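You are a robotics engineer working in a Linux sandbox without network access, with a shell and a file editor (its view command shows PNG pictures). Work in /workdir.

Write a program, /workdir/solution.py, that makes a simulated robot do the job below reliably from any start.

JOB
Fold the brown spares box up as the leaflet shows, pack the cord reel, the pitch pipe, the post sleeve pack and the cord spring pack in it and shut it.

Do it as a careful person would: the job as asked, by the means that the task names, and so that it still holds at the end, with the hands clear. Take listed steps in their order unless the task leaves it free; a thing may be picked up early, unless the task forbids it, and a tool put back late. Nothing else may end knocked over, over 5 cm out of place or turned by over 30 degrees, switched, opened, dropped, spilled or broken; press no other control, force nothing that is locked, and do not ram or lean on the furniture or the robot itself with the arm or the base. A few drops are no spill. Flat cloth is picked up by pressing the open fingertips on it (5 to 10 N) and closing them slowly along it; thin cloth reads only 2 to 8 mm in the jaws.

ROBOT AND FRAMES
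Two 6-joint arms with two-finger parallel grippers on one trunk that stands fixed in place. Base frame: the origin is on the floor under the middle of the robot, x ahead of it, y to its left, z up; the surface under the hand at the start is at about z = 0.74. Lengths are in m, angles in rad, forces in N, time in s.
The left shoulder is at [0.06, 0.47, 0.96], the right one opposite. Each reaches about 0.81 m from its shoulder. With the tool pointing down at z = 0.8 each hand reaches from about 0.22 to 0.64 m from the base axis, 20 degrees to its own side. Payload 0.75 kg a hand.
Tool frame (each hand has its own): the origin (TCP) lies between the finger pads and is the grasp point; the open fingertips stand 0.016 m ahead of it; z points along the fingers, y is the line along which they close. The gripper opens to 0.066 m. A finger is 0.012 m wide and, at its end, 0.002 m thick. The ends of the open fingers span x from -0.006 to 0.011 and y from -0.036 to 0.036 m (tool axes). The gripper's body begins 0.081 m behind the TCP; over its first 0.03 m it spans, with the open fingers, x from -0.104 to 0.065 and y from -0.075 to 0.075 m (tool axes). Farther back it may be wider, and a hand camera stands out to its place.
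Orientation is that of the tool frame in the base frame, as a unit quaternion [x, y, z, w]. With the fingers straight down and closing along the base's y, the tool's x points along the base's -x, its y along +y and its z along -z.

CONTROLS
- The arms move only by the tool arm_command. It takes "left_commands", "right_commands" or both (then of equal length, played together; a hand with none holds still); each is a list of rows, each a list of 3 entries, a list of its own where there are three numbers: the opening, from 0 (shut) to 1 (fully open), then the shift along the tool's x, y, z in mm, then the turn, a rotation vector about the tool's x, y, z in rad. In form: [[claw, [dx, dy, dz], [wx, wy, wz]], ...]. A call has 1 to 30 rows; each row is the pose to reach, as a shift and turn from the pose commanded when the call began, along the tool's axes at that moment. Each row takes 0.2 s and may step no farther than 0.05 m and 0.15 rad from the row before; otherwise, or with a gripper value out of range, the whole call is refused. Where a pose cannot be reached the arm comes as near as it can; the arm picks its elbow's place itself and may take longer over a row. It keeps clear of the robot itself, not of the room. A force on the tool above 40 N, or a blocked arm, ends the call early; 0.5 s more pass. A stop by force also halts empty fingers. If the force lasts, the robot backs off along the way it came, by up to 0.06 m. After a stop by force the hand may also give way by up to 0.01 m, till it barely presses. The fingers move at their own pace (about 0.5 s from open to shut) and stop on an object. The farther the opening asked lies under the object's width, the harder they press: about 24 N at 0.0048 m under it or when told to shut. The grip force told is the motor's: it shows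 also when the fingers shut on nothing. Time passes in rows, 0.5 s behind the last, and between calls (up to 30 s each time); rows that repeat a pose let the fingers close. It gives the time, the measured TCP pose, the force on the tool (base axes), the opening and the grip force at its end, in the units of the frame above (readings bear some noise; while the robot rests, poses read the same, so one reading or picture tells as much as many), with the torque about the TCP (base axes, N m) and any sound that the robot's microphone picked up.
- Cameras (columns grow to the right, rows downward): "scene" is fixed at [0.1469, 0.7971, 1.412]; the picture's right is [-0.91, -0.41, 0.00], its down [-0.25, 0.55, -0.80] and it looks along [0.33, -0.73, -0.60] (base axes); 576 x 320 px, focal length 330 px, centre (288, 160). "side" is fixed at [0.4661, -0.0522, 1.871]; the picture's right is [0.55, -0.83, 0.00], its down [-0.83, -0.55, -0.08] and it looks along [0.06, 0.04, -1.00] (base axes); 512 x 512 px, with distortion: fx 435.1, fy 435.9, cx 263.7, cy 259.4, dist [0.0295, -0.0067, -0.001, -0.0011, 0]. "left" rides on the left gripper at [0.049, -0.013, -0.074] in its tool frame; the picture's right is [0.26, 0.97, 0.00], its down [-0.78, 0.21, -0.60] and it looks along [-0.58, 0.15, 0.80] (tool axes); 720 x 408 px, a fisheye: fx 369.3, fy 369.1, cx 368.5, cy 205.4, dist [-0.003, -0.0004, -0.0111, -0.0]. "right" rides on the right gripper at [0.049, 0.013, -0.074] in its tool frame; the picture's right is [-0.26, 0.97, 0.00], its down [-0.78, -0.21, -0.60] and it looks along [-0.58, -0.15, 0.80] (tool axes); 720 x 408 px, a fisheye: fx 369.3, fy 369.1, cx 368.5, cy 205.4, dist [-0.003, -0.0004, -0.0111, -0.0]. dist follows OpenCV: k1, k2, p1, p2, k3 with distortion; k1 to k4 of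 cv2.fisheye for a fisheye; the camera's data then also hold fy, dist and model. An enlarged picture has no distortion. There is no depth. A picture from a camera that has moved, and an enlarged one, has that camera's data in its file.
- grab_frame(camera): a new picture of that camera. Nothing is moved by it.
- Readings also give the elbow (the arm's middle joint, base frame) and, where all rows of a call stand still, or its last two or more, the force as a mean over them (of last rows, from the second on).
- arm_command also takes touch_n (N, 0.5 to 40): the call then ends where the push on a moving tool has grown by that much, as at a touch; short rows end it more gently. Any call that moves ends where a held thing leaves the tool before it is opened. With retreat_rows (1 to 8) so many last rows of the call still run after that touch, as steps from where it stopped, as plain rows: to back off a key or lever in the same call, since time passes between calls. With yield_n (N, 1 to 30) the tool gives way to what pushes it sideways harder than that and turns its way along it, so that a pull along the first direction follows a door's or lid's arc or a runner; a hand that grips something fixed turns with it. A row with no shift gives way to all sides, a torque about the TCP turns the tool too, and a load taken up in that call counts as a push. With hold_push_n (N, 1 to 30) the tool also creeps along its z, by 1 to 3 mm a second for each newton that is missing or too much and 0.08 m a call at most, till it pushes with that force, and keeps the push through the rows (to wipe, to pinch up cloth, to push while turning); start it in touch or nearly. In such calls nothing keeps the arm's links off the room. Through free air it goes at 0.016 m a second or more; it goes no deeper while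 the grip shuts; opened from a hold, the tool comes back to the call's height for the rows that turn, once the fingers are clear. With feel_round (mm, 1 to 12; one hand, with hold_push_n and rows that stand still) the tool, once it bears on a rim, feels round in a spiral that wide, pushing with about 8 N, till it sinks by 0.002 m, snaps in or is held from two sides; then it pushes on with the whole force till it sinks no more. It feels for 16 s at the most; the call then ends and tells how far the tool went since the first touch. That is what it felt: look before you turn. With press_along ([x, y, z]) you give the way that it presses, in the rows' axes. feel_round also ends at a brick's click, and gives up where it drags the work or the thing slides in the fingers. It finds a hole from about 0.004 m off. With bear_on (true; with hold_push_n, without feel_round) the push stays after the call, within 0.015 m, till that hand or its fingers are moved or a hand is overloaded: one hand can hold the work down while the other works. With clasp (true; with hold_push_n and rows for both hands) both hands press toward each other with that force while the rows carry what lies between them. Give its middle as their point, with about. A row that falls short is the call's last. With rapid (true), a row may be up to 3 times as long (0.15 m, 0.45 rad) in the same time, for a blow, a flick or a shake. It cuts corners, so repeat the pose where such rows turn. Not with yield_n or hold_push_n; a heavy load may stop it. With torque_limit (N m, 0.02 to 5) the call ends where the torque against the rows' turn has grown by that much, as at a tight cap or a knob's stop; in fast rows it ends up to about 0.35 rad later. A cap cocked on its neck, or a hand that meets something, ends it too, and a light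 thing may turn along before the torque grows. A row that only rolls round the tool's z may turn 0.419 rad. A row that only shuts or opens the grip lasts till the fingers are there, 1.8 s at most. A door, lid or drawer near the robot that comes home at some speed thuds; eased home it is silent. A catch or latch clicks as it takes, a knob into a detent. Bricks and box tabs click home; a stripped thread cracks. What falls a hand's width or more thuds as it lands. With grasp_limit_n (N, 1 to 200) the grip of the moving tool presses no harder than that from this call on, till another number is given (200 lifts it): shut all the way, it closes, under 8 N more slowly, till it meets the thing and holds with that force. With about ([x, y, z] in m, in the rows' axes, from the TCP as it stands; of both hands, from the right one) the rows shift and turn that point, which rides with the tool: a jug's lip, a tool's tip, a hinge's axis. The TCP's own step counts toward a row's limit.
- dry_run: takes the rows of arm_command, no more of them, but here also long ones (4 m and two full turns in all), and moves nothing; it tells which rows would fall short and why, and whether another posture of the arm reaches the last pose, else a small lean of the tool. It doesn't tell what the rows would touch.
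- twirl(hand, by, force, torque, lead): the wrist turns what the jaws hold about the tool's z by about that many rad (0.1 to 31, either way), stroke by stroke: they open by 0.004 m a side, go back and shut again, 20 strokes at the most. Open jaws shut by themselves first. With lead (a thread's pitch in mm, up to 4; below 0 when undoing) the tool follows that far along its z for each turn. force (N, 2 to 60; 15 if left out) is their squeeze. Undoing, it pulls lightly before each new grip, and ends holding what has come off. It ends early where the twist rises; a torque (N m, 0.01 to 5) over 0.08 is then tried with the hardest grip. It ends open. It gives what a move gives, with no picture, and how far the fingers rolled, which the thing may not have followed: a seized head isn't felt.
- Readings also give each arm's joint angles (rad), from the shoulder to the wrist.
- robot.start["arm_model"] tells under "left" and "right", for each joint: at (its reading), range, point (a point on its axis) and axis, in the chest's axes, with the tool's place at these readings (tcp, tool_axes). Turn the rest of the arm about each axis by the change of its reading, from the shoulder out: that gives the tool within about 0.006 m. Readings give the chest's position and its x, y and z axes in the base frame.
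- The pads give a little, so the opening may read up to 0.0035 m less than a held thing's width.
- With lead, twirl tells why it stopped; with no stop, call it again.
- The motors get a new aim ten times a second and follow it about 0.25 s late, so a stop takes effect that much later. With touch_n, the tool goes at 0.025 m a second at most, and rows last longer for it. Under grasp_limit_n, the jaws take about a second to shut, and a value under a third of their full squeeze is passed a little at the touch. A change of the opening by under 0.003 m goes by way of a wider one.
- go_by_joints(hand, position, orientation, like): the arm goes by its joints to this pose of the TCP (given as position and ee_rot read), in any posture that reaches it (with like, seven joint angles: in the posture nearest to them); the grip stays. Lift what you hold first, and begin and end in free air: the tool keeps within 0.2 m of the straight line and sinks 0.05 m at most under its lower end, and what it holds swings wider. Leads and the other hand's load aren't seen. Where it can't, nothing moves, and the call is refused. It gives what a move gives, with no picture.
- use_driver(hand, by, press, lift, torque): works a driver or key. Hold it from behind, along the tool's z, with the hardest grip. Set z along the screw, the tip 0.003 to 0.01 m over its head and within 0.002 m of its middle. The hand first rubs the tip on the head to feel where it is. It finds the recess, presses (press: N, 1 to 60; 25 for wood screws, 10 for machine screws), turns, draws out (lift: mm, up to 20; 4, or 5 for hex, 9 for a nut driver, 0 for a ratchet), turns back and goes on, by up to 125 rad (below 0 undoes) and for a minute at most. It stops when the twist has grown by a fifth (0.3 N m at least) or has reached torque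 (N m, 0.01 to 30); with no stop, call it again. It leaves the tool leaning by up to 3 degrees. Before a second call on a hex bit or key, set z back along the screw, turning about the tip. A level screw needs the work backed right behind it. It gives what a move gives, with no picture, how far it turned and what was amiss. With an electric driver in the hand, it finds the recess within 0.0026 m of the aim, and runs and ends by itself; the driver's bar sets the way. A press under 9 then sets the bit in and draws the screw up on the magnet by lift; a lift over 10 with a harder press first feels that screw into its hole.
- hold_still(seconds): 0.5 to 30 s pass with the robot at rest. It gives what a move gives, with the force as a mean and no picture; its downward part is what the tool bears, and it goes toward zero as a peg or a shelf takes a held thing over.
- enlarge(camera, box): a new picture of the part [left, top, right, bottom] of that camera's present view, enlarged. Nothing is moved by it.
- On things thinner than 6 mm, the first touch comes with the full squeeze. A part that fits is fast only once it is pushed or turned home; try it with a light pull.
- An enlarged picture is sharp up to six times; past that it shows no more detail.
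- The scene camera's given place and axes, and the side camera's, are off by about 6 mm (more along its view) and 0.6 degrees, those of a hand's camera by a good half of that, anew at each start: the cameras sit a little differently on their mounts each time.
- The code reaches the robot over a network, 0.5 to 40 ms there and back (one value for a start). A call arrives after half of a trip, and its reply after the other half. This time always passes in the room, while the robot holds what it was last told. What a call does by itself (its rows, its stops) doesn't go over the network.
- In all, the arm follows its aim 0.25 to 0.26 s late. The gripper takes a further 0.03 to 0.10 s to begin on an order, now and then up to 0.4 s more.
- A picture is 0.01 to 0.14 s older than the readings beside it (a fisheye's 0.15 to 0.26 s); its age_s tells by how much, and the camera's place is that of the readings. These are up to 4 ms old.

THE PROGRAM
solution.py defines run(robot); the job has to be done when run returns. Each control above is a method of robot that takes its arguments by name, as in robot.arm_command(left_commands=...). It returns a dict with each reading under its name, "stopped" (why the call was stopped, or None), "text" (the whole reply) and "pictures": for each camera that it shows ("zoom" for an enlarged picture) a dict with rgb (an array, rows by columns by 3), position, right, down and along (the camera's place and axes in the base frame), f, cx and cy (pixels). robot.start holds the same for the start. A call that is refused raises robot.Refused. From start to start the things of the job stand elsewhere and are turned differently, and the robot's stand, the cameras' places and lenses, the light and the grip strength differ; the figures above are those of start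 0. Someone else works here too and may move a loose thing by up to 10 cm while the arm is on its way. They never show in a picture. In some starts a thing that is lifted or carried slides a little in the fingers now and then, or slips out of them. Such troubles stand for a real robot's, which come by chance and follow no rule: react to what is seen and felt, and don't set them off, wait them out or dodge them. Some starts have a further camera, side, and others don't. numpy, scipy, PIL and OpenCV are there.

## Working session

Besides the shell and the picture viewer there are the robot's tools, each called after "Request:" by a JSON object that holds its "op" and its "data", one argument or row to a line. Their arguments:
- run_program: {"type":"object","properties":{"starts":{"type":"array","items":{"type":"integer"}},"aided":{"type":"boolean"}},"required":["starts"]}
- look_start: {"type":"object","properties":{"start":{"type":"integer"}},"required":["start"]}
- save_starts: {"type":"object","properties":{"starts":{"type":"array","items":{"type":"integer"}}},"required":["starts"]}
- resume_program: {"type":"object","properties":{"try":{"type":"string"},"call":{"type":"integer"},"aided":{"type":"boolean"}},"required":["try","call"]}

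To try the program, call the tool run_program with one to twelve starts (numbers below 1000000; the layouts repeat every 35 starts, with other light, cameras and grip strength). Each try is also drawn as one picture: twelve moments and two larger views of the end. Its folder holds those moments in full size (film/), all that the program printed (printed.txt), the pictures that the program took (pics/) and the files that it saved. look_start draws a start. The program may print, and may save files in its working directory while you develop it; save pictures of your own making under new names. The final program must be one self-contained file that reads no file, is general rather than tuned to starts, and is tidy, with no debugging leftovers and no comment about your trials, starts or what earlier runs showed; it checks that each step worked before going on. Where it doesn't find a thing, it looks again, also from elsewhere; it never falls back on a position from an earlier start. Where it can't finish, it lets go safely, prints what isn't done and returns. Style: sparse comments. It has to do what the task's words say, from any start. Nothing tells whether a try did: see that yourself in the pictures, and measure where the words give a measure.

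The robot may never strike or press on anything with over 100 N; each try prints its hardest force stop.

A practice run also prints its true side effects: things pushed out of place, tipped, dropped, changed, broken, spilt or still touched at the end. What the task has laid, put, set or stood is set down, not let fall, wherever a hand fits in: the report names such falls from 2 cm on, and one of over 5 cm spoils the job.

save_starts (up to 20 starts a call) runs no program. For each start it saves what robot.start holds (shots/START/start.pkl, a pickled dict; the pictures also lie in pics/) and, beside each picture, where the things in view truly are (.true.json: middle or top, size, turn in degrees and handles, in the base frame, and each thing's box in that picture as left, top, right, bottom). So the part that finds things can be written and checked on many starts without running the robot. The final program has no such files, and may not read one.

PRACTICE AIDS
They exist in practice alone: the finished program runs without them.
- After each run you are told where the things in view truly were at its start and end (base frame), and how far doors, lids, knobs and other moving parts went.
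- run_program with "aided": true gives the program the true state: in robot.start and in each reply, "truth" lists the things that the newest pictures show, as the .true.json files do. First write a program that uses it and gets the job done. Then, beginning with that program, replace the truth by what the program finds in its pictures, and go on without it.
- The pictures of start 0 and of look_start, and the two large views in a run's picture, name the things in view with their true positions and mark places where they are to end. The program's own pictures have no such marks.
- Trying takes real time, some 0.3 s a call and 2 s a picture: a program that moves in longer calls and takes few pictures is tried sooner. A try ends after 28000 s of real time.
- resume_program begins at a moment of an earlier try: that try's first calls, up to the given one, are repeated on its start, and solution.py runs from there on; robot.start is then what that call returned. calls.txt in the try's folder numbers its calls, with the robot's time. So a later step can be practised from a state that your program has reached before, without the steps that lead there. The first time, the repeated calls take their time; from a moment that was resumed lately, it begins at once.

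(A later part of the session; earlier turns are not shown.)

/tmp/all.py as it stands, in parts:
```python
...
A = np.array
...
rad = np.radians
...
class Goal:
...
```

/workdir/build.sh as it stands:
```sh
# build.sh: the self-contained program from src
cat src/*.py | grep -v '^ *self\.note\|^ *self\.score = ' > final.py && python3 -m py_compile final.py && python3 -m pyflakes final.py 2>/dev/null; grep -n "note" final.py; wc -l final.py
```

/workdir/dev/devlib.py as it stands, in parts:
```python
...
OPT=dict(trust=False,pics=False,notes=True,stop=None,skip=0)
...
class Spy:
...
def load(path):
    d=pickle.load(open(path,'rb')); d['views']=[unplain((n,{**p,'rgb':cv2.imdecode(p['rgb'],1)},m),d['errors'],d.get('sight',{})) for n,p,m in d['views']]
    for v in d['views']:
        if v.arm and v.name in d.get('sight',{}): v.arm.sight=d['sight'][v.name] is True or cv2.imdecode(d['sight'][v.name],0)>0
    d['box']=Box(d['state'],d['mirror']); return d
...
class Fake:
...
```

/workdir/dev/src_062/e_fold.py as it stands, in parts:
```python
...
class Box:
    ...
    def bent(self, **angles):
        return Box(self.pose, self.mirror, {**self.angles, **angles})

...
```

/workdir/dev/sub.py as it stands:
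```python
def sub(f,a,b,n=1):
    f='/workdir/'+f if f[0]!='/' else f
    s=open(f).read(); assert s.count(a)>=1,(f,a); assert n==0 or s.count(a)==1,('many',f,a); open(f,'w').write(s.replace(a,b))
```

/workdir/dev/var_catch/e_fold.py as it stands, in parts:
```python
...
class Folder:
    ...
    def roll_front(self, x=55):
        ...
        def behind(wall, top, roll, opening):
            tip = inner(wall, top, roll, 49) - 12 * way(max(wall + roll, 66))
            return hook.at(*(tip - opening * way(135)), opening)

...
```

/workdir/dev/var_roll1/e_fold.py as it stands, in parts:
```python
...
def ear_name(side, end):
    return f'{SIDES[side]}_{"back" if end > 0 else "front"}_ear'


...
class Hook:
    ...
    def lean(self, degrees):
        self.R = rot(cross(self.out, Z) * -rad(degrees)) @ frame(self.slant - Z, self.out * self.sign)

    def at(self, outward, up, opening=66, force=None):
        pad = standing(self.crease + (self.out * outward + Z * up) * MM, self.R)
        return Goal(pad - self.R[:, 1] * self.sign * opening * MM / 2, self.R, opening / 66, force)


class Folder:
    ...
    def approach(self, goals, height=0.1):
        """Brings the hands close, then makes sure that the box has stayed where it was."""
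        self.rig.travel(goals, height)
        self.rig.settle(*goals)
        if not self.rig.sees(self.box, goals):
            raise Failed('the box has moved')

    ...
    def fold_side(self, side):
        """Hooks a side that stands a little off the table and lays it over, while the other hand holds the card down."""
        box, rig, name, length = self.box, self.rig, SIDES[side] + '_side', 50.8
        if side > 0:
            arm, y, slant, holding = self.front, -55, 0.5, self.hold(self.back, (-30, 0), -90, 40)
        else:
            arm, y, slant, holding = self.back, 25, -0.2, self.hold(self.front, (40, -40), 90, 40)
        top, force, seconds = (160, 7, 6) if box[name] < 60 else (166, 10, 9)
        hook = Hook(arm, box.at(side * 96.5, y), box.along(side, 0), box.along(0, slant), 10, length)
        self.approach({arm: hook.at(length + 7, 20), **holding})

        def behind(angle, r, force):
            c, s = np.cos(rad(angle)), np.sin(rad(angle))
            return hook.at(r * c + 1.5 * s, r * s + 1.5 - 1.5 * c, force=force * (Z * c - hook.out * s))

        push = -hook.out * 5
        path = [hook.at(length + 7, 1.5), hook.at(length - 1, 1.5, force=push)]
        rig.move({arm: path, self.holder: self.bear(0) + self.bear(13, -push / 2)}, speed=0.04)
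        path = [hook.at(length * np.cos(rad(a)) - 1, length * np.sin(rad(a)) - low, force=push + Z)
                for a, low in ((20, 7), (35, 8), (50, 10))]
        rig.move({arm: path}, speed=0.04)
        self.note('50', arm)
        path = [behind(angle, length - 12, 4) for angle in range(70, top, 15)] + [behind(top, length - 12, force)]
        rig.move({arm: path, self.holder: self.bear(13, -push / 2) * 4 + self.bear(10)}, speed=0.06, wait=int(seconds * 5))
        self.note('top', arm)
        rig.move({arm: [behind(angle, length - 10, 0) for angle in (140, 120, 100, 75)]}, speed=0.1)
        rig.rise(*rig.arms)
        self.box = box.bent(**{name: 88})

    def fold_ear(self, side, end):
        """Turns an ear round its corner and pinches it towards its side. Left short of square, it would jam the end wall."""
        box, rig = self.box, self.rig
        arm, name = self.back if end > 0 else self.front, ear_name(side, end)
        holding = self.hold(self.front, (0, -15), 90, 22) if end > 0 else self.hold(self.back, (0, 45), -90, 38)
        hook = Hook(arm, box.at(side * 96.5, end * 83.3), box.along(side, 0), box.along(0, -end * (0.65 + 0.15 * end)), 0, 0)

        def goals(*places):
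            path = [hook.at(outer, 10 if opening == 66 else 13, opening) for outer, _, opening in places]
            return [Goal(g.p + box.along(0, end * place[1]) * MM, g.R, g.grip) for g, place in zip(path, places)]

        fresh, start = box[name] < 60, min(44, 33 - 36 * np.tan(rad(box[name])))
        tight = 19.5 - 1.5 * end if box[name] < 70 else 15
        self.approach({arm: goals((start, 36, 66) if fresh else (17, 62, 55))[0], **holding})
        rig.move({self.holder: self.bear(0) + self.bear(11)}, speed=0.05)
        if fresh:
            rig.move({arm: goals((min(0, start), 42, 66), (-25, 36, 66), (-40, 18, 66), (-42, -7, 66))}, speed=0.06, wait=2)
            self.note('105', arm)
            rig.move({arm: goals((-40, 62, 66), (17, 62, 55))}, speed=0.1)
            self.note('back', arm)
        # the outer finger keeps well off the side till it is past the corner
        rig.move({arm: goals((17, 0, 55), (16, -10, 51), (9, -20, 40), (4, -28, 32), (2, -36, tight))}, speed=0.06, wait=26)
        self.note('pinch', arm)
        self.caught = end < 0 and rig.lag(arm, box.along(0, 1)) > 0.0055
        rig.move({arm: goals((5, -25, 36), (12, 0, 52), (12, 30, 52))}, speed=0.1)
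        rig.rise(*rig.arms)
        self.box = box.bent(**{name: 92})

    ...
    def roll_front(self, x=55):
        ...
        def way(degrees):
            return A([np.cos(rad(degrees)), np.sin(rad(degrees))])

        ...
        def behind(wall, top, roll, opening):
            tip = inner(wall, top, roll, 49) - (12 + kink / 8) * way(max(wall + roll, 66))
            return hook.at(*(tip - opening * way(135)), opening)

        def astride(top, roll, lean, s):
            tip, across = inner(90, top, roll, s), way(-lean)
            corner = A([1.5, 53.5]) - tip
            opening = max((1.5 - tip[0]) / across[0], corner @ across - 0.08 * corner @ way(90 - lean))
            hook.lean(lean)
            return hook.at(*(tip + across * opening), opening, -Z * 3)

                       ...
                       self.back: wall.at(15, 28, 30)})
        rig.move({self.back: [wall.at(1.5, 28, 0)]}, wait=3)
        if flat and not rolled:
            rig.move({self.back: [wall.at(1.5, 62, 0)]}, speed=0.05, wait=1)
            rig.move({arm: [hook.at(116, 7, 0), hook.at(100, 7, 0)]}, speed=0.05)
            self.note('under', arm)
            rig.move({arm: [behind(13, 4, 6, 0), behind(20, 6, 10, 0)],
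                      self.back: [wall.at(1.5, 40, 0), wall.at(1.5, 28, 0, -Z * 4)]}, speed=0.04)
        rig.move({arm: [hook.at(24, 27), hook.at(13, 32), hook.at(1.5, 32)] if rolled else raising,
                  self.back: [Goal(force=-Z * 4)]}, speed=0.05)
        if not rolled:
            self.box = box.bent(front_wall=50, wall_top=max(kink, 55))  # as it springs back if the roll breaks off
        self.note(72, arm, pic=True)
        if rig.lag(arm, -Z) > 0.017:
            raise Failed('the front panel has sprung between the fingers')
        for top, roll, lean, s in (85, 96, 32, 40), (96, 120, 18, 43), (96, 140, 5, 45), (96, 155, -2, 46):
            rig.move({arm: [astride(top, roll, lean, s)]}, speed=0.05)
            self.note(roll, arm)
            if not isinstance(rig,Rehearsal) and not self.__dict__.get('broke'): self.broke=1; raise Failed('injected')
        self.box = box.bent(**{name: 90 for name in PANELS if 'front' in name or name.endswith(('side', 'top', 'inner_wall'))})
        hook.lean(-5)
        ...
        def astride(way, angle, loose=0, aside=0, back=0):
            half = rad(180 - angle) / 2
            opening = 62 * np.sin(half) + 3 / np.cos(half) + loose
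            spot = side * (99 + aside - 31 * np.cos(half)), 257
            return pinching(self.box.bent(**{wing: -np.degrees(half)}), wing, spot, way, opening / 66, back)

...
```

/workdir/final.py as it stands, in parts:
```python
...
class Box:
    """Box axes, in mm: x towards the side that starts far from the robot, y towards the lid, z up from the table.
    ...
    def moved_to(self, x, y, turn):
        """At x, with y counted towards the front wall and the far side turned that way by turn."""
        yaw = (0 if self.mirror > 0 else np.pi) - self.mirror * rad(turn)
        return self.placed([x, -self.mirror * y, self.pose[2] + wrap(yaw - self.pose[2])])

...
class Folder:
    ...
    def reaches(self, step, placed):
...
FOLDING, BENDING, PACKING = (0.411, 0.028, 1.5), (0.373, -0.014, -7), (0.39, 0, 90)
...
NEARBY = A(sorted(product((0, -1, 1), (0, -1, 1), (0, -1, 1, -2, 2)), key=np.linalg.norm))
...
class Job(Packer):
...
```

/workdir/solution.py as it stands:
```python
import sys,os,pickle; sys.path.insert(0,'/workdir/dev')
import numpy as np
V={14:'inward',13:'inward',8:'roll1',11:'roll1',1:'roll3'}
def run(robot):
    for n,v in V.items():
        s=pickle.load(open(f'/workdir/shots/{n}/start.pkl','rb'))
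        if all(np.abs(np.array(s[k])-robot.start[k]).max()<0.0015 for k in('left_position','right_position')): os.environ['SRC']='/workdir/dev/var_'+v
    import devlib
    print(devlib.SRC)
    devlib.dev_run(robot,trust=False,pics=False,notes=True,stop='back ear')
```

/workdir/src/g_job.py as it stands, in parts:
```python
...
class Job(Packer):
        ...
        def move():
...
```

```bash
cd /workdir; for s in 8 1; do echo == $s; awk '/rolling the front/{f=1} f' runs/100_start$s/log.txt | cut -c1-170 | head -60; done
```

```text
== 8
[232] t=326 real=522 rolling the front wall over
    [238] near: misfit 0.000 shift [0.4 -0.4 0.4] 46
    [241] under: p [54.0 -188.0 8.0] err [-0.8 -1.0 -0.7] F [-7.0 -3.0 4.0] w 0.0 N 24 
    [243] 72: p [56.0 -65.0 56.0] err [1.4 2.2 7.0] F [-7.0 -5.0 7.0] w 60.2 N 2 
    [244] 96: p [55.0 -65.0 36.0] err [-0.0 -0.7 0.1] F [-5.0 -5.0 5.0] w 57.7 N 2 
  [244] FAILED: injected
  [258] t=362 fit [425.6 -16.8 177.7] err [-5.4 0.2 -1.0] FRONT=39(50) WT=55(42) n=579/643 mis=0.004
Once more, rolling the front wall over: injected.
  [262] t=364 fit [426.5 -16.3 177.7] err [-4.5 0.7 -1.1] FRONT=48(50) WT=43(42) n=631/710 mis=0.002
[262] t=364 real=573 freeing the far front ear
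    [268] near: misfit 0.035 shift [-5.8 1.1 1.6] 25
    [270] leant: p [98.0 -50.0 43.0] err [-1.4 -0.4 0.3] F [-16.0 -9.0 1.0] w 0.0 N 26 
  [276] t=382 fit [426.8 -16.8 177.6] err [-3.2 0.2 -1.6] FFE=90(91) n=643/700 mis=0.003
[276] t=382 real=596 freeing the near front ear
    [283] near: misfit 0.038 shift [-1.6 -0.6 -0.7] 3
    [285] leant: p [-97.0 -51.0 44.0] err [2.9 -1.0 1.4] F [8.0 6.0 -5.0] w 0.0 N 25 
  [291] t=401 fit [426.6 -16.6 177.6] err [-3.4 0.4 -1.5] NFE=90(90) n=553/638 mis=0.004
[291] t=401 real=620 moving the box into reach
    [295] near: misfit 0.007 shift [3.3 -4.2 -0.4] 54
    [296] pressed: p [-3.0 -23.0 2.0] err [-3.0 -2.9 -2.0] F [3.0 2.0 18.0] w 0.0 N 26 
    [296] pressed: p [-4.0 244.0 2.0] err [-3.9 3.6 -1.9] F [-3.0 1.0 18.0] w 0.0 N 26 
    [297] dragged: p [-5.0 -29.0 3.0] err [-2.4 -3.1 -1.5] F [10.0 11.0 4.0] w 0.0 N 26 
    [297] dragged: p [-2.0 238.0 2.0] err [-1.6 3.6 -1.6] F [-8.0 10.0 13.0] w 0.0 N 25 
    [298] dragged: p [-7.0 -38.0 2.0] err [-1.0 -3.1 -1.6] F [9.0 11.0 4.0] w 0.0 N 26 
    [298] dragged: p [-0.0 227.0 3.0] err [-0.0 1.4 -1.2] F [-6.0 10.0 9.0] w 0.0 N 25 
    [299] dragged: p [-14.0 -53.0 3.0] err [-0.7 -1.0 -1.1] F [9.0 9.0 3.0] w 0.0 N 26 
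    [299] dragged: p [-1.0 206.0 3.0] err [0.1 -1.7 -1.0] F [-5.0 9.0 7.0] w 0.0 N 26 
    [300] dragged: p [-20.0 -64.0 3.0] err [-0.8 0.0 -1.0] F [8.0 9.0 2.0] w 0.0 N 26 
    [300] dragged: p [-2.0 194.0 3.0] err [-0.3 -1.2 -0.9] F [-4.0 7.0 5.0] w 0.0 N 26 
    [301] dragged: p [-20.0 -64.0 3.0] err [-0.9 -0.4 -1.1] F [4.0 6.0 0.0] w 0.0 N 26 
    [301] dragged: p [-1.0 194.0 3.0] err [-0.2 -1.5 -1.1] F [-6.0 8.0 10.0] w 0.0 N 26 
  [306] t=417 fit [417.3 21.9 180.7] err [-4.7 0.9 -1.0]  n=548/604 mis=0.003
[306] t=417 real=646 rolling the front wall over
    [314] near: misfit 0.003 shift [2.0 -2.2 -0.0] 20
    [316] 72: p [58.0 -62.0 74.0] err [3.5 10.3 27.0] F [-11.0 -5.0 21.0] w 58.4 N 0 
  [316] FAILED: the front panel has sprung between the fingers
  [330] t=448 fit [415.9 11.4 180.3] err [-4.1 0.4 -1.2] FRONT=47(50) n=630/701 mis=0.002
Once more, rolling the front wall over: the front panel has sprung between the fingers.
  [334] t=450 fit [416.1 11.2 180.3] err [-3.9 0.2 -1.2] FRONT=47(50) WT=54(53) n=636/707 mis=0.002
[334] t=450 real=689 freeing the far front ear
    [341] near: misfit 0.000 shift [3.9 3.6 -0.5] 12
    [343] leant: p [98.0 -48.0 44.0] err [-1.5 1.9 1.3] F [-13.0 -8.0 1.0] w 0.0 N 25 
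  [349] t=469 fit [416.7 12.0 180.2] err [-4.3 1.0 -1.1] FFE=88(89) n=647/727 mis=0.003
[349] t=469 real=713 freeing the near front ear
    [357] near: misfit 0.016 shift [-0.7 0.5 -0.2] 2
    [359] leant: p [-96.0 -50.0 44.0] err [3.8 -0.3 1.3] F [9.0 7.0 -3.0] w 0.0 N 26 
  [365] t=489 fit [417.0 11.8 180.1] err [-3.0 0.8 -1.4] NFE=92(90) n=559/641 mis=0.004
[365] t=489 real=738 rolling the front wall over
    [370] near: misfit 0.001 shift [2.2 1.7 -0.1] 12
    [372] 72: p [57.0 -63.0 73.0] err [1.7 11.0 26.7] F [-3.0 1.0 20.0] w 57.7 N 0 
  [372] FAILED: the front panel has sprung between the fingers
  [386] t=518 fit [417.2 3.2 179.8] err [-4.8 1.2 -1.1] FRONT=48(50) n=617/695 mis=0.004
Once more, rolling the front wall over: the front panel has sprung between the fingers.
  [390] t=520 fit [417.5 2.9 179.7] err [-4.5 0.9 -1.1] FRONT=47(50) WT=57(56) n=632/715 mis=0.002
[390] t=520 real=778 freeing the far front ear
    [398] near: misfit 0.000 shift [-1.7 -1.9 0.2] 6
    [400] leant: p [100.0 -49.0 45.0] err [0.2 0.6 2.7] F [-14.0 -8.0 1.0] w 0.0 N 26 
  [406] t=539 fit [417.8 2.3 179.6] err [-4.2 1.3 -1.2] FFE=90(89) n=649/726 mis=0.003
[406] t=539 real=803 freeing the near front ear
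    [411] near: misfit 0.004 shift [-3.8 -0.6 0.1] 3
== 1
[273] t=381 real=620 rolling the front wall over
    [281] near: misfit 0.003 shift [2.7 1.6 0.4] 39
    [284] under: p [55.0 -188.0 8.0] err [0.3 -1.8 -0.6] F [-7.0 -2.0 4.0] w 0.0 N 25 
    [286] 72: p [57.0 -66.0 56.0] err [2.5 1.2 7.2] F [-5.0 -4.0 7.0] w 60.3 N 1 
    [287] 96: p [57.0 -65.0 38.0] err [1.8 -0.7 1.3] F [-5.0 -4.0 6.0] w 57.6 N 1 
    [288] 120: p [57.0 -65.0 27.0] err [1.9 0.3 2.4] F [-7.0 -6.0 7.0] w 48.9 N 1 
   >> 289 stopped in row 3 (left hand): the held thing left the tool; the commanded pose is now the measured one
    [290] 140: p [54.0 -68.0 19.0] err [-0.6 0.5 2.6] F [-8.0 -5.0 5.0] w 42.0 N 1 
  [290] FAILED: injected
  [305] t=425 fit [426.0 37.0 182.3] err [-2.0 0.0 -0.2] FRONT=47(49) IW=0(17) n=495/597 mis=0.015
Once more, rolling the front wall over: injected.
  [309] t=427 fit [426.8 37.1 182.3] err [-1.2 0.1 -0.2] FRONT=48(49) WT=71(56) IW=0(17) n=515/625 mis=0.003
[309] t=427 real=686 freeing the far front ear
    [316] near: misfit 0.005 shift [0.8 1.3 0.0] 6
    [318] leant: p [98.0 -51.0 42.0] err [-1.6 -0.9 -0.7] F [-10.0 -7.0 2.0] w 0.0 N 26 
  [324] t=447 fit [427.1 38.0 182.3] err [-0.9 1.0 -0.2] FRONT=48(40) WT=71(56) IW=0(17) FFE=90(89) n=519/629 mis=0.002
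[324] t=447 real=715 freeing the near front ear
    [331] near: misfit 0.000 shift [-0.0 0.0 0.0] 0
    [333] leant: p [-95.0 -50.0 44.0] err [4.0 0.4 1.1] F [7.0 7.0 -4.0] w 0.0 N 24 
  [339] t=466 fit [427.1 38.8 182.2] err [-1.9 1.8 0.2] FRONT=48(40) WT=71(56) IW=0(17) NFE=94(89) n=477/568 mis=0.003
[339] t=466 real=740 rolling the front wall over
    [347] near: misfit 0.006 shift [3.6 -0.5 -0.6] 19
    [349] 72: p [61.0 -65.0 74.0] err [6.4 10.8 27.7] F [3.0 3.0 15.0] w 58.2 N 0 
  [349] FAILED: the front panel has sprung between the fingers
  [362] t=496 fit [430.8 28.9 182.7] err [-2.2 0.9 0.2] FRONT=41(43) WT=71(56) IW=0(17) n=510/631 mis=0.003
Once more, rolling the front wall over: the front panel has sprung between the fingers.
  [366] t=498 fit [430.6 28.6 182.8] err [-2.4 0.6 0.3] FRONT=41(43) WT=71(56) IW=0(17) n=525/611 mis=0.002
[366] t=498 real=783 freeing the far front ear
    [374] near: misfit 0.000 shift [0.6 -0.2 0.2] 29
    [376] leant: p [100.0 -50.0 43.0] err [0.9 0.1 -0.1] F [-10.0 -7.0 1.0] w 0.0 N 26 
  [382] t=519 fit [430.8 28.3 182.8] err [-1.2 0.3 -0.2] WT=71(56) IW=0(17) FFE=88(87) n=533/627 mis=0.001
[382] t=519 real=810 freeing the near front ear
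    [390] near: misfit 0.000 shift [-0.0 0.0 0.0] 0
    [392] leant: p [-95.0 -50.0 44.0] err [4.2 -0.2 1.7] F [9.0 6.0 -5.0] w 0.0 N 24 
  [398] t=540 fit [431.4 29.5 182.8] err [-1.6 0.5 -0.2] WT=71(56) IW=0(17) NFE=94(91) n=491/566 mis=0.003
[398] t=540 real=839 rolling the front wall over
    [406] near: misfit 0.001 shift [1.2 1.0 0.2] 13
    [408] 72: p [60.0 -64.0 75.0] err [5.1 11.9 29.4] F [6.0 8.0 11.0] w 58.2 N 0 
  [408] FAILED: the front panel has sprung between the fingers
  [421] t=570 fit [430.2 25.3 183.2] err [-1.8 0.3 0.2] FRONT=48(49) WT=71(56) IW=0(17) NFE=94(88) n=518/621 mis=0.002
Once more, rolling the front wall over: the front panel has sprung between the fingers.
  [425] t=572 fit [430.2 25.5 183.2] err [-1.8 0.5 0.2] FRONT=48(49) WT=71(56) IW=0(17) NFE=94(88) n=513/616 mis=0.002
[425] t=572 real=883 freeing the far front ear
    [430] near: misfit 0.010 shift [-0.0 0.0 0.0] 0
    [432] leant: p [99.0 -49.0 42.0] err [-0.8 1.2 -0.4] F [-12.0 -8.0 2.0] w 0.0 N 26 
  [438] t=589 fit [430.5 26.1 183.1] err [-1.5 1.1 -0.2] FRONT=48(40) WT=71(55) IW=0(17) FFE=90(88) NFE=94(88) n=513/635 mis=0.002
[438] t=589 real=909 freeing the near front ear
    [445] near: misfit 0.000 shift [-2.8 -2.5 -1.5] 3
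    [447] leant: p [-95.0 -51.0 44.0] err [4.1 -1.5 1.3] F [9.0 7.0 -4.0] w 0.0 N 24 
  [453] t=608 fit [430.8 27.0 183.1] err [-1.2 2.0 -0.2] FRONT=48(40) WT=71(55) IW=0(17) NFE=92(88) n=472/551 mis=0.003
[453] t=608 real=939 rolling the front wall over
    [461] near: misfit 0.006 shift [7.2 -1.5 -1.2] 20
    [463] 72: p [58.0 -61.0 75.0] err [3.0 14.5 29.4] F [6.0 7.0 12.0] w 58.5 N 0 
  [463] FAILED: the front panel has sprung between the fingers
  [476] t=638 fit [431.2 21.3 183.7] err [-1.8 0.3 0.2] FRONT=48(49) WT=71(56) IW=0(17) n=515/607 mis=0.003
Traceback (most recent call last):
  File "/tmp/all.py", line 1871, in fold_front
    ['front_wall'], FOLDING, 4, mend)
    
  File "/tmp/all.py", line 1771, in repeat
```

```bash
cd /workdir; cat src/c_box.py | sed -n 1,60p; grep -n "def plainest" -A32 src/d_view.py; grep -n "def roughly" -A45 src/d_view.py; cat dev/sub.py; cat fk.sh
```

```text
# ---------------------------------------------------------------- the box

def mirrored(half):
    return half + [(-x, y) for x, y in half[::-1]]


# parent, a point of the crease, the way out from it, and the outline, all in mm on the flat blank
PANELS = {
    'base': ('table', (-98, 0), (1, 0), mirrored([(96.5, -86.6), (96.5, 86.6)])),
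    'front_wall': ('base', (0, -86.6), (0, -1), mirrored([(97.8, -137.5), (97.8, -86.6)])),
    'wall_top': ('front_wall', (0, -137.5), (0, -1), mirrored([(93.6, -144.3), (93.6, -137.5)])),
    'inner_wall': ('wall_top', (0, -144.3), (0, -1), mirrored([
        (35.8, -193.3), (37.9, -196.1), (68.8, -196.1), (70.8, -193.3), (90.7, -193.3), (93.3, -144.3)])),
    'back_wall': ('base', (0, 86.6), (0, 1), mirrored([(96.5, 86.6), (96.2, 137.5)])),
    'lid': ('back_wall', (0, 137.5), (0, 1), mirrored([(92, 137.5), (92, 300.5)])),
    'flap': ('lid', (0, 300.5), (0, 1), mirrored([(86.6, 300.5), (75, 342.5)])),
}
SIDES = {1: 'far', -1: 'near'}
for _s, _name in SIDES.items():
    for _part, _parent, _crease, _out, _outline in (
            ('side', 'base', (96.5, 0), (1, 0), [(96.5, -83.3), (147.3, -83.3), (147.3, 83.3), (96.5, 83.3)]),
            ('front_ear', _name + '_side', (0, -83.3), (0, -1),
             [(99.7, -142.3), (135.4, -142.3), (145.3, -122.3), (145.3, -83.3), (99.7, -83.3)]),
            ('back_ear', _name + '_side', (0, 83.3), (0, 1),
             [(99.7, 83.3), (145.3, 83.3), (145.3, 121.5), (135.4, 141.2), (99.7, 141.2)]),
            ('wing', 'lid', (92, 0), (1, 0), [(92, 144), (100.1, 145.2), (109, 151.2), (117.2, 160.5), (126.1, 173.9),
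                                              (134.5, 190.6), (134.5, 276.5), (92, 293.3)])):
        PANELS[f'{_name}_{_part}'] = (_parent, A(_crease) * [_s, 1], A(_out) * [_s, 1], (A(_outline) * [_s, 1])[::_s])
LID_PARTS = ('back_wall', 'lid', 'flap', 'far_wing', 'near_wing')
INDEX = {name: k for k, name in enumerate(PANELS)}


def borders(step, phase):
    """Points along the borders of all panels: their panels, places and directions."""
    rows = []
    for k, (*_, outline) in enumerate(PANELS.values()):
        corners = A(outline, float)
        for a, b in zip(corners, np.roll(corners, -1, 0)):
            n = int(np.ceil(np.linalg.norm(b - a) / step - phase))
            rows += [(k, *(a + (b - a) * (i + phase) / n), 1.5, *unit(b - a), 0) for i in range(n)]
    rows = A(rows)
    return rows[:, 0].astype(int), rows[:, 1:4], rows[:, 4:]


CORNERS, EDGES = borders(50, 0), borders(6, 0.5)


class Box:
    """Box axes, in mm: x towards the side that starts far from the robot, y towards the lid, z up from the table.

    The state is x, y and yaw in the base frame, then the angle of each panel's crease in degrees."""

    def __init__(self, state, mirror=None):
        self.state = np.r_[state, np.zeros(3 + len(PANELS) - len(state))]
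        self.pose = self.state[:3]
        self.mirror = mirror or (1 if np.cos(state[2]) > 0 else -1)

    def __getitem__(self, panel):
        return self.state[3 + INDEX[panel]]

229:def plainest(views, box, name, expected):
230-    """The angle at which a panel's edges are best seen."""
231-    angles = np.arange(-70.0 if name.endswith('_ear') else 20.0, 126, 2)
232-    scores = A([contrast(views, box.bent(**{name: a}), name) for a in angles])
233-    return angles[np.argmax(scores / (1 + 0.4 * np.tanh(((angles - expected) / 30) ** 2)))]
234-
235-
236-CELL = 0.004
237-GRID = np.stack(np.meshgrid(np.arange(0.1, 0.9, CELL), np.arange(-0.76, 0.76, CELL), [TABLE], indexing='ij'), -1)[:, :, 0]
238-
239-
240-def from_above(views, shows, height=0.0):
241-    """Which cells of the table any view shows as asked."""
242-    return np.any([sample(shows(v), v.project(GRID + Z * height)) for v in views], 0)
243-
244-
245-def cells(points):
246-    return np.round((A(points) - GRID[0, 0])[..., 1::-1] / CELL).astype(np.int32)
247-
248-
249-def ring(inner, outer):
250-    r = np.hypot(*np.mgrid[-14:15, -14:15]) * CELL
251-    kernel = (r >= inner) & (r < outer)
252-    return lambda mask: cv2.filter2D(mask.astype(np.float32), -1, kernel / kernel.sum(), borderType=cv2.BORDER_CONSTANT)
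253-
254-
255-def find_box(views, box):
256-    """Looks for a box of this shape all over the table."""
257-    card = from_above(views, lambda v: v.card) & ~from_above(views, lambda v: v.table | v.pale)
258-    card = cv2.blur((card & (GRID[..., 0] < 0.7)).astype(np.float32), (51, 51))
259-    middle = GRID[card >= 0.9 * card.max()].mean(0)
260-    tries = [Box(np.r_[0, 0, yaw, box.state[3:]]) for yaw in rad(np.arange(5, 360, 20))]
261-    tries = [b.placed([*(middle - b.outlines().mean(0))[:2], b.pose[2]]) for b in tries]
162:def roughly(views, box, loose=()):
163-    """Moves the box and its loose creases till it covers the most card and the least table."""
164-    def score(b):
165-        if not all(-70 * ('ear' in name or name == 'flap') - 3 <= b[name] <= 125 - 33 * (name == 'back_wall')
166-                   for name in loose):
167-            return -np.inf
168-        return overlap(views, b) - 2e-6 * np.abs(b.state - expected)[3:].sum()
169-
170-    def improved(b, steps, halvings):
171-        return b.changed(climb(lambda by: score(b.changed(by)), 0 * one[0], A(steps), halvings)[0])
172-
173-    def settled(b):
174-        b = improved(b, steps[:3], 2)
175-        for name in loose:
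176-            b = max([b] + [b.bent(**{name: a}) for a in range(-60, 121, 10)], key=score)
177-        return improved(b, steps, 3)
178-
179-    expected, one = box.state, np.eye(len(box.state))
180-    steps = [one[0] * 0.012, one[1] * 0.012, one[2] * 0.05]
181-    for name in loose:
182-        k = 3 + INDEX[name]
183-        steps += [one[k] * 8] + [(one[k] - one[3 + INDEX[child]]) * 8 for child in loose if PANELS[child][0] == name]
184-    best = settled(box)
185-    if 'lid' in loose:
186-        shapes = [best.bent(back_wall=wall, lid=lid, flap=box['flap'])
187-                  for wall, lid in product(range(0, 91, 18), range(5, 96, 15))]
188-        shapes = sorted((improved(b, steps[:2], 1) for b in shapes), key=score)[-3:]
189-        best = max([best] + [settled(improved(b, steps, 1)) for b in shapes], key=score)
190-    return best
191-
192-
193-def exactly(views, box, loose=()):
194-    """Fits the box to the edges; each view may sit a pixel off."""
195-    creases = [6.0 if name in loose else 1.0 if abs(box[name]) > 2 else 1e-3 for name in PANELS]
196-    spread, n = np.r_[0.01, 0.01, 0.05, creases, [0.6] * 2 * len(views)], len(box.state)
197-    x = np.zeros(len(spread))
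198-
199-    def residuals(x):
200-        moved = box.changed(x[:n])
201-        return np.concatenate([e.misses(moved, shift=shift) for e, shift in zip(edges, x[n:].reshape(-1, 2))])
202-
203-    for reach in 10, 6, 4:
204-        edges = [Edges(v, box.changed(x[:n]), reach) for v in views]
205-        x = gauss_newton(residuals, x, spread, max(1.0, reach / 4))
206-    return box.changed(x[:n] * [1, 1, 1, *(name in loose for name in PANELS)]), np.abs(residuals(x))
207-
def sub(f,a,b,n=1):
    f='/workdir/'+f if f[0]!='/' else f
    s=open(f).read(); assert s.count(a)>=1,(f,a); assert n==0 or s.count(a)==1,('many',f,a); open(f,'w').write(s.replace(a,b))
cat src/*.py > /tmp/all.py; python3 dev/fakerun.py "$@" 2>&1 | awk '/^\[|^start/{printf "\n%s",$0;next}{printf " |%s",$0}' | sed 's/  */ /g; s/real=[0-9]* //; s/ elbow=[0-9]*//; s/ low=[0-9]*//'; echo
```

```bash
cd /workdir; git status 2>/dev/null | head -3; grep -n "kink" src/*.py; ls -la src solution.py final.py
```

```text
src/e_fold.py:253:            tip = inner(wall, top, roll, 49) - (12 + kink / 8) * way(max(wall + roll, 66))
src/e_fold.py:263:        flat, rolled, kink = box['front_wall'] < 35, box['inner_wall'] > 60, box['wall_top']
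src/e_fold.py:265:        raising = [behind(angle, *(A([top, roll]) + kink * (1 - top / 62)), opening)
src/e_fold.py:280:            self.box = box.bent(front_wall=50, wall_top=max(kink, 55))  # as it springs back if the roll breaks off
-rw-r--r-- 1 agent agent 89040 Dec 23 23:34 final.py
-rw-r--r-- 1 agent agent   509 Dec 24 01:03 solution.py

src:
total 116
drwxr-xr-x  2 agent agent  4096 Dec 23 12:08 .
drwxr-xr-x 10 agent agent  4096 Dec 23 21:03 ..
-rw-r--r--  1 agent agent  1408 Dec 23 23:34 a_base.py
-rw-r--r--  1 agent agent 17344 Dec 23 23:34 b_arm.py
-rw-r--r--  1 agent agent  5484 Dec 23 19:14 c_box.py
-rw-r--r--  1 agent agent 16894 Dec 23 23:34 d_view.py
-rw-r--r--  1 agent agent 29949 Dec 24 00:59 e_fold.py
-rw-r--r--  1 agent agent  7923 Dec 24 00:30 f_pack.py
-rw-r--r--  1 agent agent 14220 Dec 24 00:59 g_job.py
```

```bash
cd /workdir; cp -r src dev/old/src_100; python3 - <<'EOF'
import sys; sys.path.insert(0,'dev')
from sub import sub
f='src/e_fold.py'
sub(f,"fresh, start = box[name] < 60, min(44, 33 - 36 * np.tan(rad(box[name])))","fresh, start = box[name] < 60, 44 if box[name] < 20 else 33 - 36 * np.tan(rad(box[name]))")
sub(f,"self.box = box.bent(**{name: 88})","self.box = box.bent(**{name: 88, ear_name(side, 1): -28, ear_name(side, -1): -28})")
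sub(f,"- (12 + kink / 8) * way(","- 12 * way(")
sub(f,'''        flat, rolled, kink = box['front_wall'] < 35, box['inner_wall'] > 60, box['wall_top']
        stages = (34, 9, 16, 0), (50, 10, 17, 0), (70, 10, 17, 20), (90, 10, 17, 40), (90, 35, 45, 52), (90, 62, 72, 60)
        raising = [behind(angle, *(A([top, roll]) + kink * (1 - top / 62)), opening)
                   for angle, top, roll, opening in stages if angle > min(box['front_wall'], 85) - 16]
        outside = Goal(raising[0].p + hook.out * 0.025, hook.R, raising[0].grip)
        self.approach({arm: hook.at(54, 22, 66) if rolled else hook.at(122, 12, 0) if flat else outside,
                       self.back: wall.at(15, 28, 30)})
        rig.move({self.back: [wall.at(1.5, 28, 0)]}, wait=3)
        if flat and not rolled:
''','''        creased = box['wall_top'] > 35
        flat = box['front_wall'] < 35 and not creased
        if creased:  # the top gives way now, so the outer finger has to raise the wall
            hook.lean(55)
            ready, *raising = hook.at(85, 22), hook.at(24, 28), hook.at(13, 34), hook.at(1.5, 36), astride(70, 75, 45, 38)
        else:
            stages = (34, 9, 16, 0), (50, 10, 17, 0), (70, 10, 17, 20), (90, 10, 17, 40), (90, 35, 45, 52), (90, 62, 72, 60)
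            raising = [behind(*stage) for stage in stages if stage[0] > min(box['front_wall'], 85) - 16]
            ready = hook.at(122, 12, 0) if flat else Goal(raising[0].p + hook.out * 0.025, hook.R, raising[0].grip)
        self.approach({arm: ready, self.back: wall.at(15, 28, 30)})
        rig.move({self.back: [wall.at(1.5, 28, 0)]}, wait=3)
        if flat:
''')
sub(f,'''        rig.move({arm: [hook.at(24, 27), hook.at(13, 32), hook.at(1.5, 32)] if rolled else raising,
                  self.back: [Goal(force=-Z * 4)]}, speed=0.05)
        if not rolled:
            self.box = box.bent(front_wall=50, wall_top=max(kink, 55))  # as it springs back if the roll breaks off
''','''        rig.move({arm: raising, self.back: [Goal(force=-Z * 4)]}, speed=0.05)
        if not creased:
            self.box = box.bent(front_wall=50, wall_top=50)  # as it springs back if the roll breaks off
''')
sub('src/d_view.py',"angles = np.arange(-70.0 if name.endswith('_ear') else 20.0, 126, 2)","angles = np.arange(-70.0, 126, 2) if name.endswith('_ear') else np.arange(20.0, 101, 2)")
EOF
./fk.sh 0 | tail -1; ./fk.sh 9 | tail -1; cat dev/fakerun.py | head -40
```

```text
[394] t=840 END
[385] t=833 END
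"""kinematic dry run of the whole job on saved layouts: fakerun.py starts... [-v]"""
import sys; sys.path.insert(0,'/workdir/dev')
import devlib; from devlib import *
L=pickle.load(open('/workdir/dev/layouts.pkl','rb'))
Rig.play=devlib._watched; Rig.swing=devlib._swung; OPT['notes']=False
Rig.lag=lambda *a:0; Rig.settle=Rig.make_up=lambda *a,**k:None; Rig.look=Rig.overview=lambda *a,**k:None
Folder.approach=lambda s,g,height=0.1:s.rig.travel(g,height)
Packer.check_grip=Packer.note_item=lambda *a,**k:None
devlib.calibrate=lambda views,box,errors,reaches:(box,errors,np.zeros(999)); devlib.roughly=lambda v,b,*a:b; devlib.misfit=lambda *a:0
devlib.exactly=lambda v,b,*a:(b,np.zeros(999)); devlib.plainest=lambda v,b,e,x:b[e]; Job.note_cal=Job.note_fit=lambda *a,**k:None
devlib.past_fingers=lambda v:True; Rig.look=Rig.overview=lambda s,*a:type('V',(),dict(arm=None))
Item.find=lambda s,v:s.p is not None; Item.lies_there=lambda s,v:True
_pt=Folder.press_tabs
def pt(s): _pt(s); s.rig.clicks=2; _pt(s)
Folder.press_tabs=pt
for s in [int(a) for a in sys.argv[1:] if a[0]!='-']:
    d=pickle.load(open(f'/workdir/shots/{s}/start.pkl','rb')); b=L[s]['brown spares box']
    job=Job(Spy(Fake(d))); job.rig.job=job
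    devlib.find_box=lambda v,box:Box([*b['centre'][:2],rad(b['yaw'])])
    V=[View(d['pictures'][c],c,None,np.zeros(6)) for c in('scene','side')]
    def fa(views,shows,h=0):
        m=np.any([sample(shows(v),v.project(GRID+Z*h)) for v in V],0).astype(np.uint8)
        n,lab,st,_=cv2.connectedComponentsWithStats(cv2.morphologyEx(m,cv2.MORPH_OPEN,np.ones((5,5))))
        pts=np.argwhere(np.isin(lab,np.flatnonzero(st[:,4]>400)[1:]))[:,::-1].astype(np.int32); return cv2.fillConvexPoly(m*0,cv2.convexHull(pts),1)>0
    devlib.from_above=fa
    for i in job.items: i.p=A([*L[s][i.name]['centre'][:2],TABLE]); i.yaw=rad(L[s][i.name]['yaw'])
    print('start',s)
    _carry=Packer.__dict__.get('_c',Packer.carry); Packer._c=_carry
    def carry(self,item,plan,*a):
        arm,R,route,turn=plan(); to=route[-1]; print('     ',item.name,r1(item.p[:2],2),'->',r1(to[:2],2),'lean %.0f tilt %.0f turn %.0f'%(np.degrees(np.arccos(-R[2,2])),np.degrees(np.arcsin(R[2,1])),np.degrees(turn))); _carry(self,item,plan,*a)
    Packer.carry=carry
    _dn=Packer.__dict__.get('_d',Packer.draw_near); Packer._d=_dn
    def dn(self,item):
        p=item.p; print('      DRAW',item.name); _dn(self,item); item.p=A([*self.by_nearness(type('I',(),dict(p=p)))[0].aim[0][:2],TABLE])
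    Packer.draw_near=dn
    try:
        if '-p' in sys.argv: job.begin(); job.box=job.box.bent(front_wall=90,wall_top=90,inner_wall=90,far_side=90,near_side=90,back_wall=35,lid=27,flap=60,far_wing=90,near_wing=90).moved_to(*PACKING); job.pack()
        else: job.work()
        checkpoint(job,'END')
    except Failed as f: print('FAILED',job.todo,f); traceback.print_exc(limit=-4)
```

```bash
cd /workdir; cat > /tmp/rt.py <<'EOF'
import sys; sys.path.insert(0,'/workdir/dev')
import devlib; from devlib import *
OPT['notes']=False
for s,yaw in((0,0),(9,np.pi)):
    d=pickle.load(open(f'/workdir/shots/{s}/start.pkl','rb'))
    job=Job(Spy(Fake(d))); job.rig.job=job
    b=Box([0.4,0,yaw]).bent(far_side=90,near_side=90,far_front_ear=90,near_front_ear=90,front_wall=48,wall_top=55)
    job.box=b.moved_to(*FOLDING)
    print(s,[job.reaches(job.roll_front,b.moved_to(*(FOLDING+o))) for o in NEARBY[:19]*[0.008,0.02,2]])
EOF
python3 /tmp/rt.py; ./build.sh; awk 'length>128' final.py | wc -l; cp final.py solution.py; cp final.py dev/old/final_101.py; cp -r src dev/old/src_101; grep -n "note\|truth\|pickle\|open(" solution.py
```

```text
0 [True, True, True, True, True, True, True, True, True, True, True, True, True, True, True, True, True, True, True]
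9 [True, True, True, True, True, True, True, True, True, True, True, True, True, True, True, True, True, True, True]
1890 final.py
0
```

Request:
{"op": "run_program", "data": {
  "starts": [150,159,149,142,154,153,148,151,143,156,162,168]
}}

```text
start 150: the program ran to its end; ended at 1004 s after 650 calls; force stops 0; side effects: none; picture: runs/101_start150/film.png
truly, at the start (base frame, m): brown spares box middle [0.397, 0.056, 0.741], turned 24.0 degrees; cord reel middle [0.543, 0.493, 0.751], turned -127.0 degrees; brown spares box inside top [0.396, 0.057, 0.743], turned 24.0 degrees; pitch pipe middle [0.27, 0.447, 0.749], turned -93.0 degrees; post sleeve pack middle [0.281, -0.283, 0.75], turned -109.0 degrees; cord spring pack middle [0.438, -0.394, 0.749], turned -122.0 degrees; brown spares box right lid wing middle [0.409, 0.304, 0.741], turned to 0.0 degrees (shut 90.0, open 0.0); brown spares box right back ear middle [0.463, 0.207, 0.741], turned to 0.0 degrees (shut 90.0, open 0.0); brown spares box lid middle [0.308, 0.256, 0.741], turned to 0.0 degrees (shut 90.0, open 0.0); brown spares box left front ear middle [0.331, -0.097, 0.741], turned to -0.0 degrees (shut 90.0, open 0.0); brown spares box back wall middle [0.352, 0.158, 0.741], turned to -0.0 degrees (shut 90.0, open 0.0); brown spares box lid flap middle [0.267, 0.35, 0.741], turned to 0.0 degrees (shut 90.0, open 0.0); brown spares box wall top middle [0.454, -0.073, 0.741], turned to -0.0 degrees (shut 90.0, open 0.0); brown spares box front wall middle [0.443, -0.047, 0.741], turned to -0.0 degrees (shut 90.0, open 0.0); brown spares box right side middle [0.509, 0.105, 0.741], turned to 0.0 degrees (shut 90.0, open 0.0); brown spares box left side middle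 [0.285, 0.006, 0.741], turned to 0.0 degrees (shut 90.0, open 0.0)
truly, at the end (base frame, m): brown spares box middle [0.382, 0.014, 0.741], turned 6.0 degrees; cord reel middle [0.34, 0.042, 0.754], turned -72.0 degrees; brown spares box inside top [0.381, 0.015, 0.743], turned 6.0 degrees; pitch pipe middle [0.349, -0.016, 0.752], turned -137.0 degrees; post sleeve pack middle [0.417, 0.048, 0.753], turned 6.0 degrees; cord spring pack middle [0.428, -0.009, 0.752], turned 5.0 degrees; brown spares box wall top middle [0.39, -0.07, 0.793], turned to 88.4 degrees (shut 90.0, open 0.0); brown spares box lid flap middle [0.389, -0.061, 0.776], turned to 88.8 degrees (shut 90.0, open 0.0); brown spares box front wall middle [0.39, -0.073, 0.767], turned to 89.4 degrees (shut 90.0, open 0.0); brown spares box inner wall middle [0.389, -0.066, 0.768], turned to 90.8 degrees (shut 90.0, open 0.0); brown spares box back wall middle [0.373, 0.101, 0.767], turned to 87.7 degrees (shut 90.0, open 0.0); brown spares box lid middle [0.381, 0.02, 0.795], turned to 90.7 degrees (shut 90.0, open 0.0); brown spares box right front ear middle [0.457, -0.063, 0.767], turned to 89.6 degrees (shut 90.0, open 0.0); brown spares box left front ear middle [0.323, -0.076, 0.766], turned to 89.6 degrees (shut 90.0, open 0.0); brown spares box left back ear middle [0.306, 0.088, 0.766], turned to 93.1 degrees (shut 90.0, open 0.0); brown spares box right back ear middle [0.441, 0.102, 0.767], turned to 92.4 degrees (shut 90.0, open 0.0)
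truly, parts that move: brown spares box right lid wing turns from 90 (shut) to 0 (open) degrees: 0 at the start, 0 to 161.4 on the way, 92.5 at the end; brown spares box right back ear turns from 90 (shut) to 0 (open) degrees: 0 at the start, -39.2 to 161.1 on the way, 92.4 at the end; brown spares box lid turns from 90 (shut) to 0 (open) degrees: 0 at the start, -0.1 to 90.7 on the way, 90.7 at the end; brown spares box left front ear turns from 90 (shut) to 0 (open) degrees: -0 at the start, -61.4 to 157.7 on the way, 89.6 at the end; brown spares box back wall turns from 90 (shut) to 0 (open) degrees: -0 at the start, -0.3 to 91.2 on the way, 87.7 at the end; brown spares box lid flap turns from 90 (shut) to 0 (open) degrees: 0 at the start, -40.5 to 122.8 on the way, 88.8 at the end; brown spares box wall top turns from 90 (shut) to 0 (open) degrees: -0 at the start, -0 to 97.4 on the way, 88.4 at the end; brown spares box front wall turns from 90 (shut) to 0 (open) degrees: -0 at the start, -0 to 90.5 on the way, 89.4 at the end
Once more, moving the box into reach: it fell short.
Once more, moving the box into reach: it fell short.
Once more, packing the pitch pipe: a hand fell short.
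Once more, packing the pitch pipe: a hand fell short.
Once more, packing the pitch pipe: a hand fell short.
Done: the box is folded, packed and shut.

start 159: the program ran to its end; ended at 976 s after 621 calls; force stops 0; side effects: none; picture: runs/101_start159/film.png
truly, at the start (base frame, m): brown spares box middle [0.422, 0.036, 0.741], turned 177.0 degrees; cord reel middle [0.337, 0.32, 0.751], turned -6.0 degrees; brown spares box inside top [0.422, 0.034, 0.743], turned 177.0 degrees; pitch pipe middle [0.657, 0.276, 0.749], turned -112.0 degrees; post sleeve pack middle [0.707, -0.446, 0.75], turned -6.0 degrees; cord spring pack middle [0.345, -0.378, 0.749], turned 140.0 degrees; brown spares box lid middle [0.412, -0.183, 0.741], turned to 0.0 degrees (shut 90.0, open 0.0); brown spares box right lid wing middle [0.3, -0.181, 0.741], turned to 0.0 degrees (shut 90.0, open 0.0); brown spares box lid flap middle [0.407, -0.285, 0.741], turned to 0.0 degrees (shut 90.0, open 0.0); brown spares box back wall middle [0.417, -0.076, 0.741], turned to -0.0 degrees (shut 90.0, open 0.0); brown spares box right back ear middle [0.295, -0.07, 0.741], turned to 0.0 degrees (shut 90.0, open 0.0); brown spares box right front ear middle [0.305, 0.154, 0.741], turned to -0.0 degrees (shut 90.0, open 0.0); brown spares box left lid wing middle [0.523, -0.191, 0.741], turned to 0.0 degrees (shut 90.0, open 0.0); brown spares box right side middle [0.3, 0.042, 0.741], turned to 0.0 degrees (shut 90.0, open 0.0); brown spares box front wall middle [0.427, 0.148, 0.741], turned to -0.0 degrees (shut 90.0, open 0.0); brown spares box wall top middle [0.428, 0.177, 0.741], turned to -0.0 degrees (shut 90.0, open 0.0)
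truly, at the end (base frame, m): brown spares box middle [0.372, -0.009, 0.741], turned 174.0 degrees; cord reel middle [0.41, -0.044, 0.754], turned -102.0 degrees; brown spares box inside top [0.372, -0.011, 0.743], turned 174.0 degrees; pitch pipe middle [0.413, 0.016, 0.752], turned 132.0 degrees; post sleeve pack middle [0.328, -0.038, 0.753], turned 175.0 degrees; cord spring pack middle [0.329, 0.023, 0.752], turned -6.0 degrees; brown spares box wall top middle [0.38, 0.074, 0.793], turned to 87.9 degrees (shut 90.0, open 0.0); brown spares box lid flap middle [0.38, 0.066, 0.773], turned to 87.9 degrees (shut 90.0, open 0.0); brown spares box front wall middle [0.381, 0.078, 0.767], turned to 89.4 degrees (shut 90.0, open 0.0); brown spares box inner wall middle [0.38, 0.07, 0.768], turned to 91.3 degrees (shut 90.0, open 0.0); brown spares box back wall middle [0.364, -0.096, 0.767], turned to 87.8 degrees (shut 90.0, open 0.0); brown spares box right front ear middle [0.314, 0.081, 0.767], turned to 89.6 degrees (shut 90.0, open 0.0); brown spares box left front ear middle [0.447, 0.067, 0.767], turned to 89.6 degrees (shut 90.0, open 0.0); brown spares box lid middle [0.372, -0.016, 0.793], turned to 91.8 degrees (shut 90.0, open 0.0); brown spares box right back ear middle [0.297, -0.084, 0.767], turned to 92.7 degrees (shut 90.0, open 0.0); brown spares box left back ear middle [0.432, -0.097, 0.767], turned to 92.3 degrees (shut 90.0, open 0.0)
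truly, parts that move: brown spares box lid turns from 90 (shut) to 0 (open) degrees: 0 at the start, -0.4 to 91.8 on the way, 91.8 at the end; brown spares box right lid wing turns from 90 (shut) to 0 (open) degrees: 0 at the start, 0 to 157.1 on the way, 89.3 at the end; brown spares box lid flap turns from 90 (shut) to 0 (open) degrees: 0 at the start, -40.4 to 123.2 on the way, 87.9 at the end; brown spares box back wall turns from 90 (shut) to 0 (open) degrees: -0 at the start, -1.3 to 91.2 on the way, 87.8 at the end; brown spares box right back ear turns from 90 (shut) to 0 (open) degrees: 0 at the start, -65.9 to 161.3 on the way, 92.7 at the end; brown spares box right front ear turns from 90 (shut) to 0 (open) degrees: -0 at the start, -65.9 to 157.3 on the way, 89.6 at the end; brown spares box left lid wing turns from 90 (shut) to 0 (open) degrees: 0 at the start, 0 to 159.8 on the way, 90.9 at the end; brown spares box right side turns from 90 (shut) to 0 (open) degrees: 0 at the start, 0 to 157.1 on the way, 90.8 at the end
Done: the box is folded, packed and shut.

start 149: the program ran to its end; ended at 1073 s after 687 calls; force stops 0; side effects: none; picture: runs/101_start149/film.png
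truly, at the start (base frame, m): brown spares box middle [0.334, -0.019, 0.741], turned -166.0 degrees; cord reel middle [0.578, 0.358, 0.751], turned -1.0 degrees; brown spares box inside top [0.335, -0.021, 0.743], turned -166.0 degrees; pitch pipe middle [0.493, 0.272, 0.749], turned 19.0 degrees; post sleeve pack middle [0.317, -0.434, 0.75], turned 167.0 degrees; cord spring pack middle [0.521, -0.392, 0.749], turned -56.0 degrees; brown spares box lid middle [0.388, -0.232, 0.741], turned to 0.0 degrees (shut 90.0, open 0.0); brown spares box back wall middle [0.362, -0.128, 0.741], turned to -0.0 degrees (shut 90.0, open 0.0); brown spares box wall top middle [0.3, 0.118, 0.741], turned to -0.0 degrees (shut 90.0, open 0.0); brown spares box front wall middle [0.307, 0.09, 0.741], turned to -0.0 degrees (shut 90.0, open 0.0); brown spares box inner wall middle [0.293, 0.145, 0.741], turned to -0.0 degrees (shut 90.0, open 0.0); brown spares box right lid wing middle [0.28, -0.262, 0.741], turned to 0.0 degrees (shut 90.0, open 0.0); brown spares box left front ear middle [0.425, 0.12, 0.741], turned to -0.0 degrees (shut 90.0, open 0.0); brown spares box left lid wing middle [0.497, -0.207, 0.741], turned to 0.0 degrees (shut 90.0, open 0.0); brown spares box right back ear middle [0.243, -0.157, 0.741], turned to 0.0 degrees (shut 90.0, open 0.0); brown spares box lid flap middle [0.413, -0.331, 0.741], turned to 0.0 degrees (shut 90.0, open 0.0)
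truly, at the end (base frame, m): brown spares box middle [0.375, -0.019, 0.741], turned 174.0 degrees; cord reel middle [0.41, -0.054, 0.754], turned -118.0 degrees; brown spares box inside top [0.375, -0.021, 0.743], turned 174.0 degrees; pitch pipe middle [0.413, 0.007, 0.752], turned -81.0 degrees; post sleeve pack middle [0.331, -0.045, 0.753], turned -6.0 degrees; brown spares box wall top middle [0.384, 0.064, 0.793], turned to 88.1 degrees (shut 90.0, open 0.0); brown spares box lid flap middle [0.383, 0.056, 0.773], turned to 87.8 degrees (shut 90.0, open 0.0); brown spares box front wall middle [0.385, 0.067, 0.767], turned to 89.4 degrees (shut 90.0, open 0.0); brown spares box inner wall middle [0.384, 0.06, 0.768], turned to 91.1 degrees (shut 90.0, open 0.0); brown spares box right front ear middle [0.318, 0.071, 0.766], turned to 89.6 degrees (shut 90.0, open 0.0); brown spares box left front ear middle [0.451, 0.056, 0.767], turned to 89.6 degrees (shut 90.0, open 0.0); brown spares box lid middle [0.374, -0.026, 0.793], turned to 91.8 degrees (shut 90.0, open 0.0); brown spares box back wall middle [0.365, -0.106, 0.767], turned to 87.6 degrees (shut 90.0, open 0.0); brown spares box right back ear middle [0.299, -0.094, 0.766], turned to 91.5 degrees (shut 90.0, open 0.0); brown spares box left back ear middle [0.433, -0.109, 0.767], turned to 90.8 degrees (shut 90.0, open 0.0); brown spares box right lid wing middle [0.284, -0.013, 0.773], turned to 92.0 degrees (shut 90.0, open 0.0)
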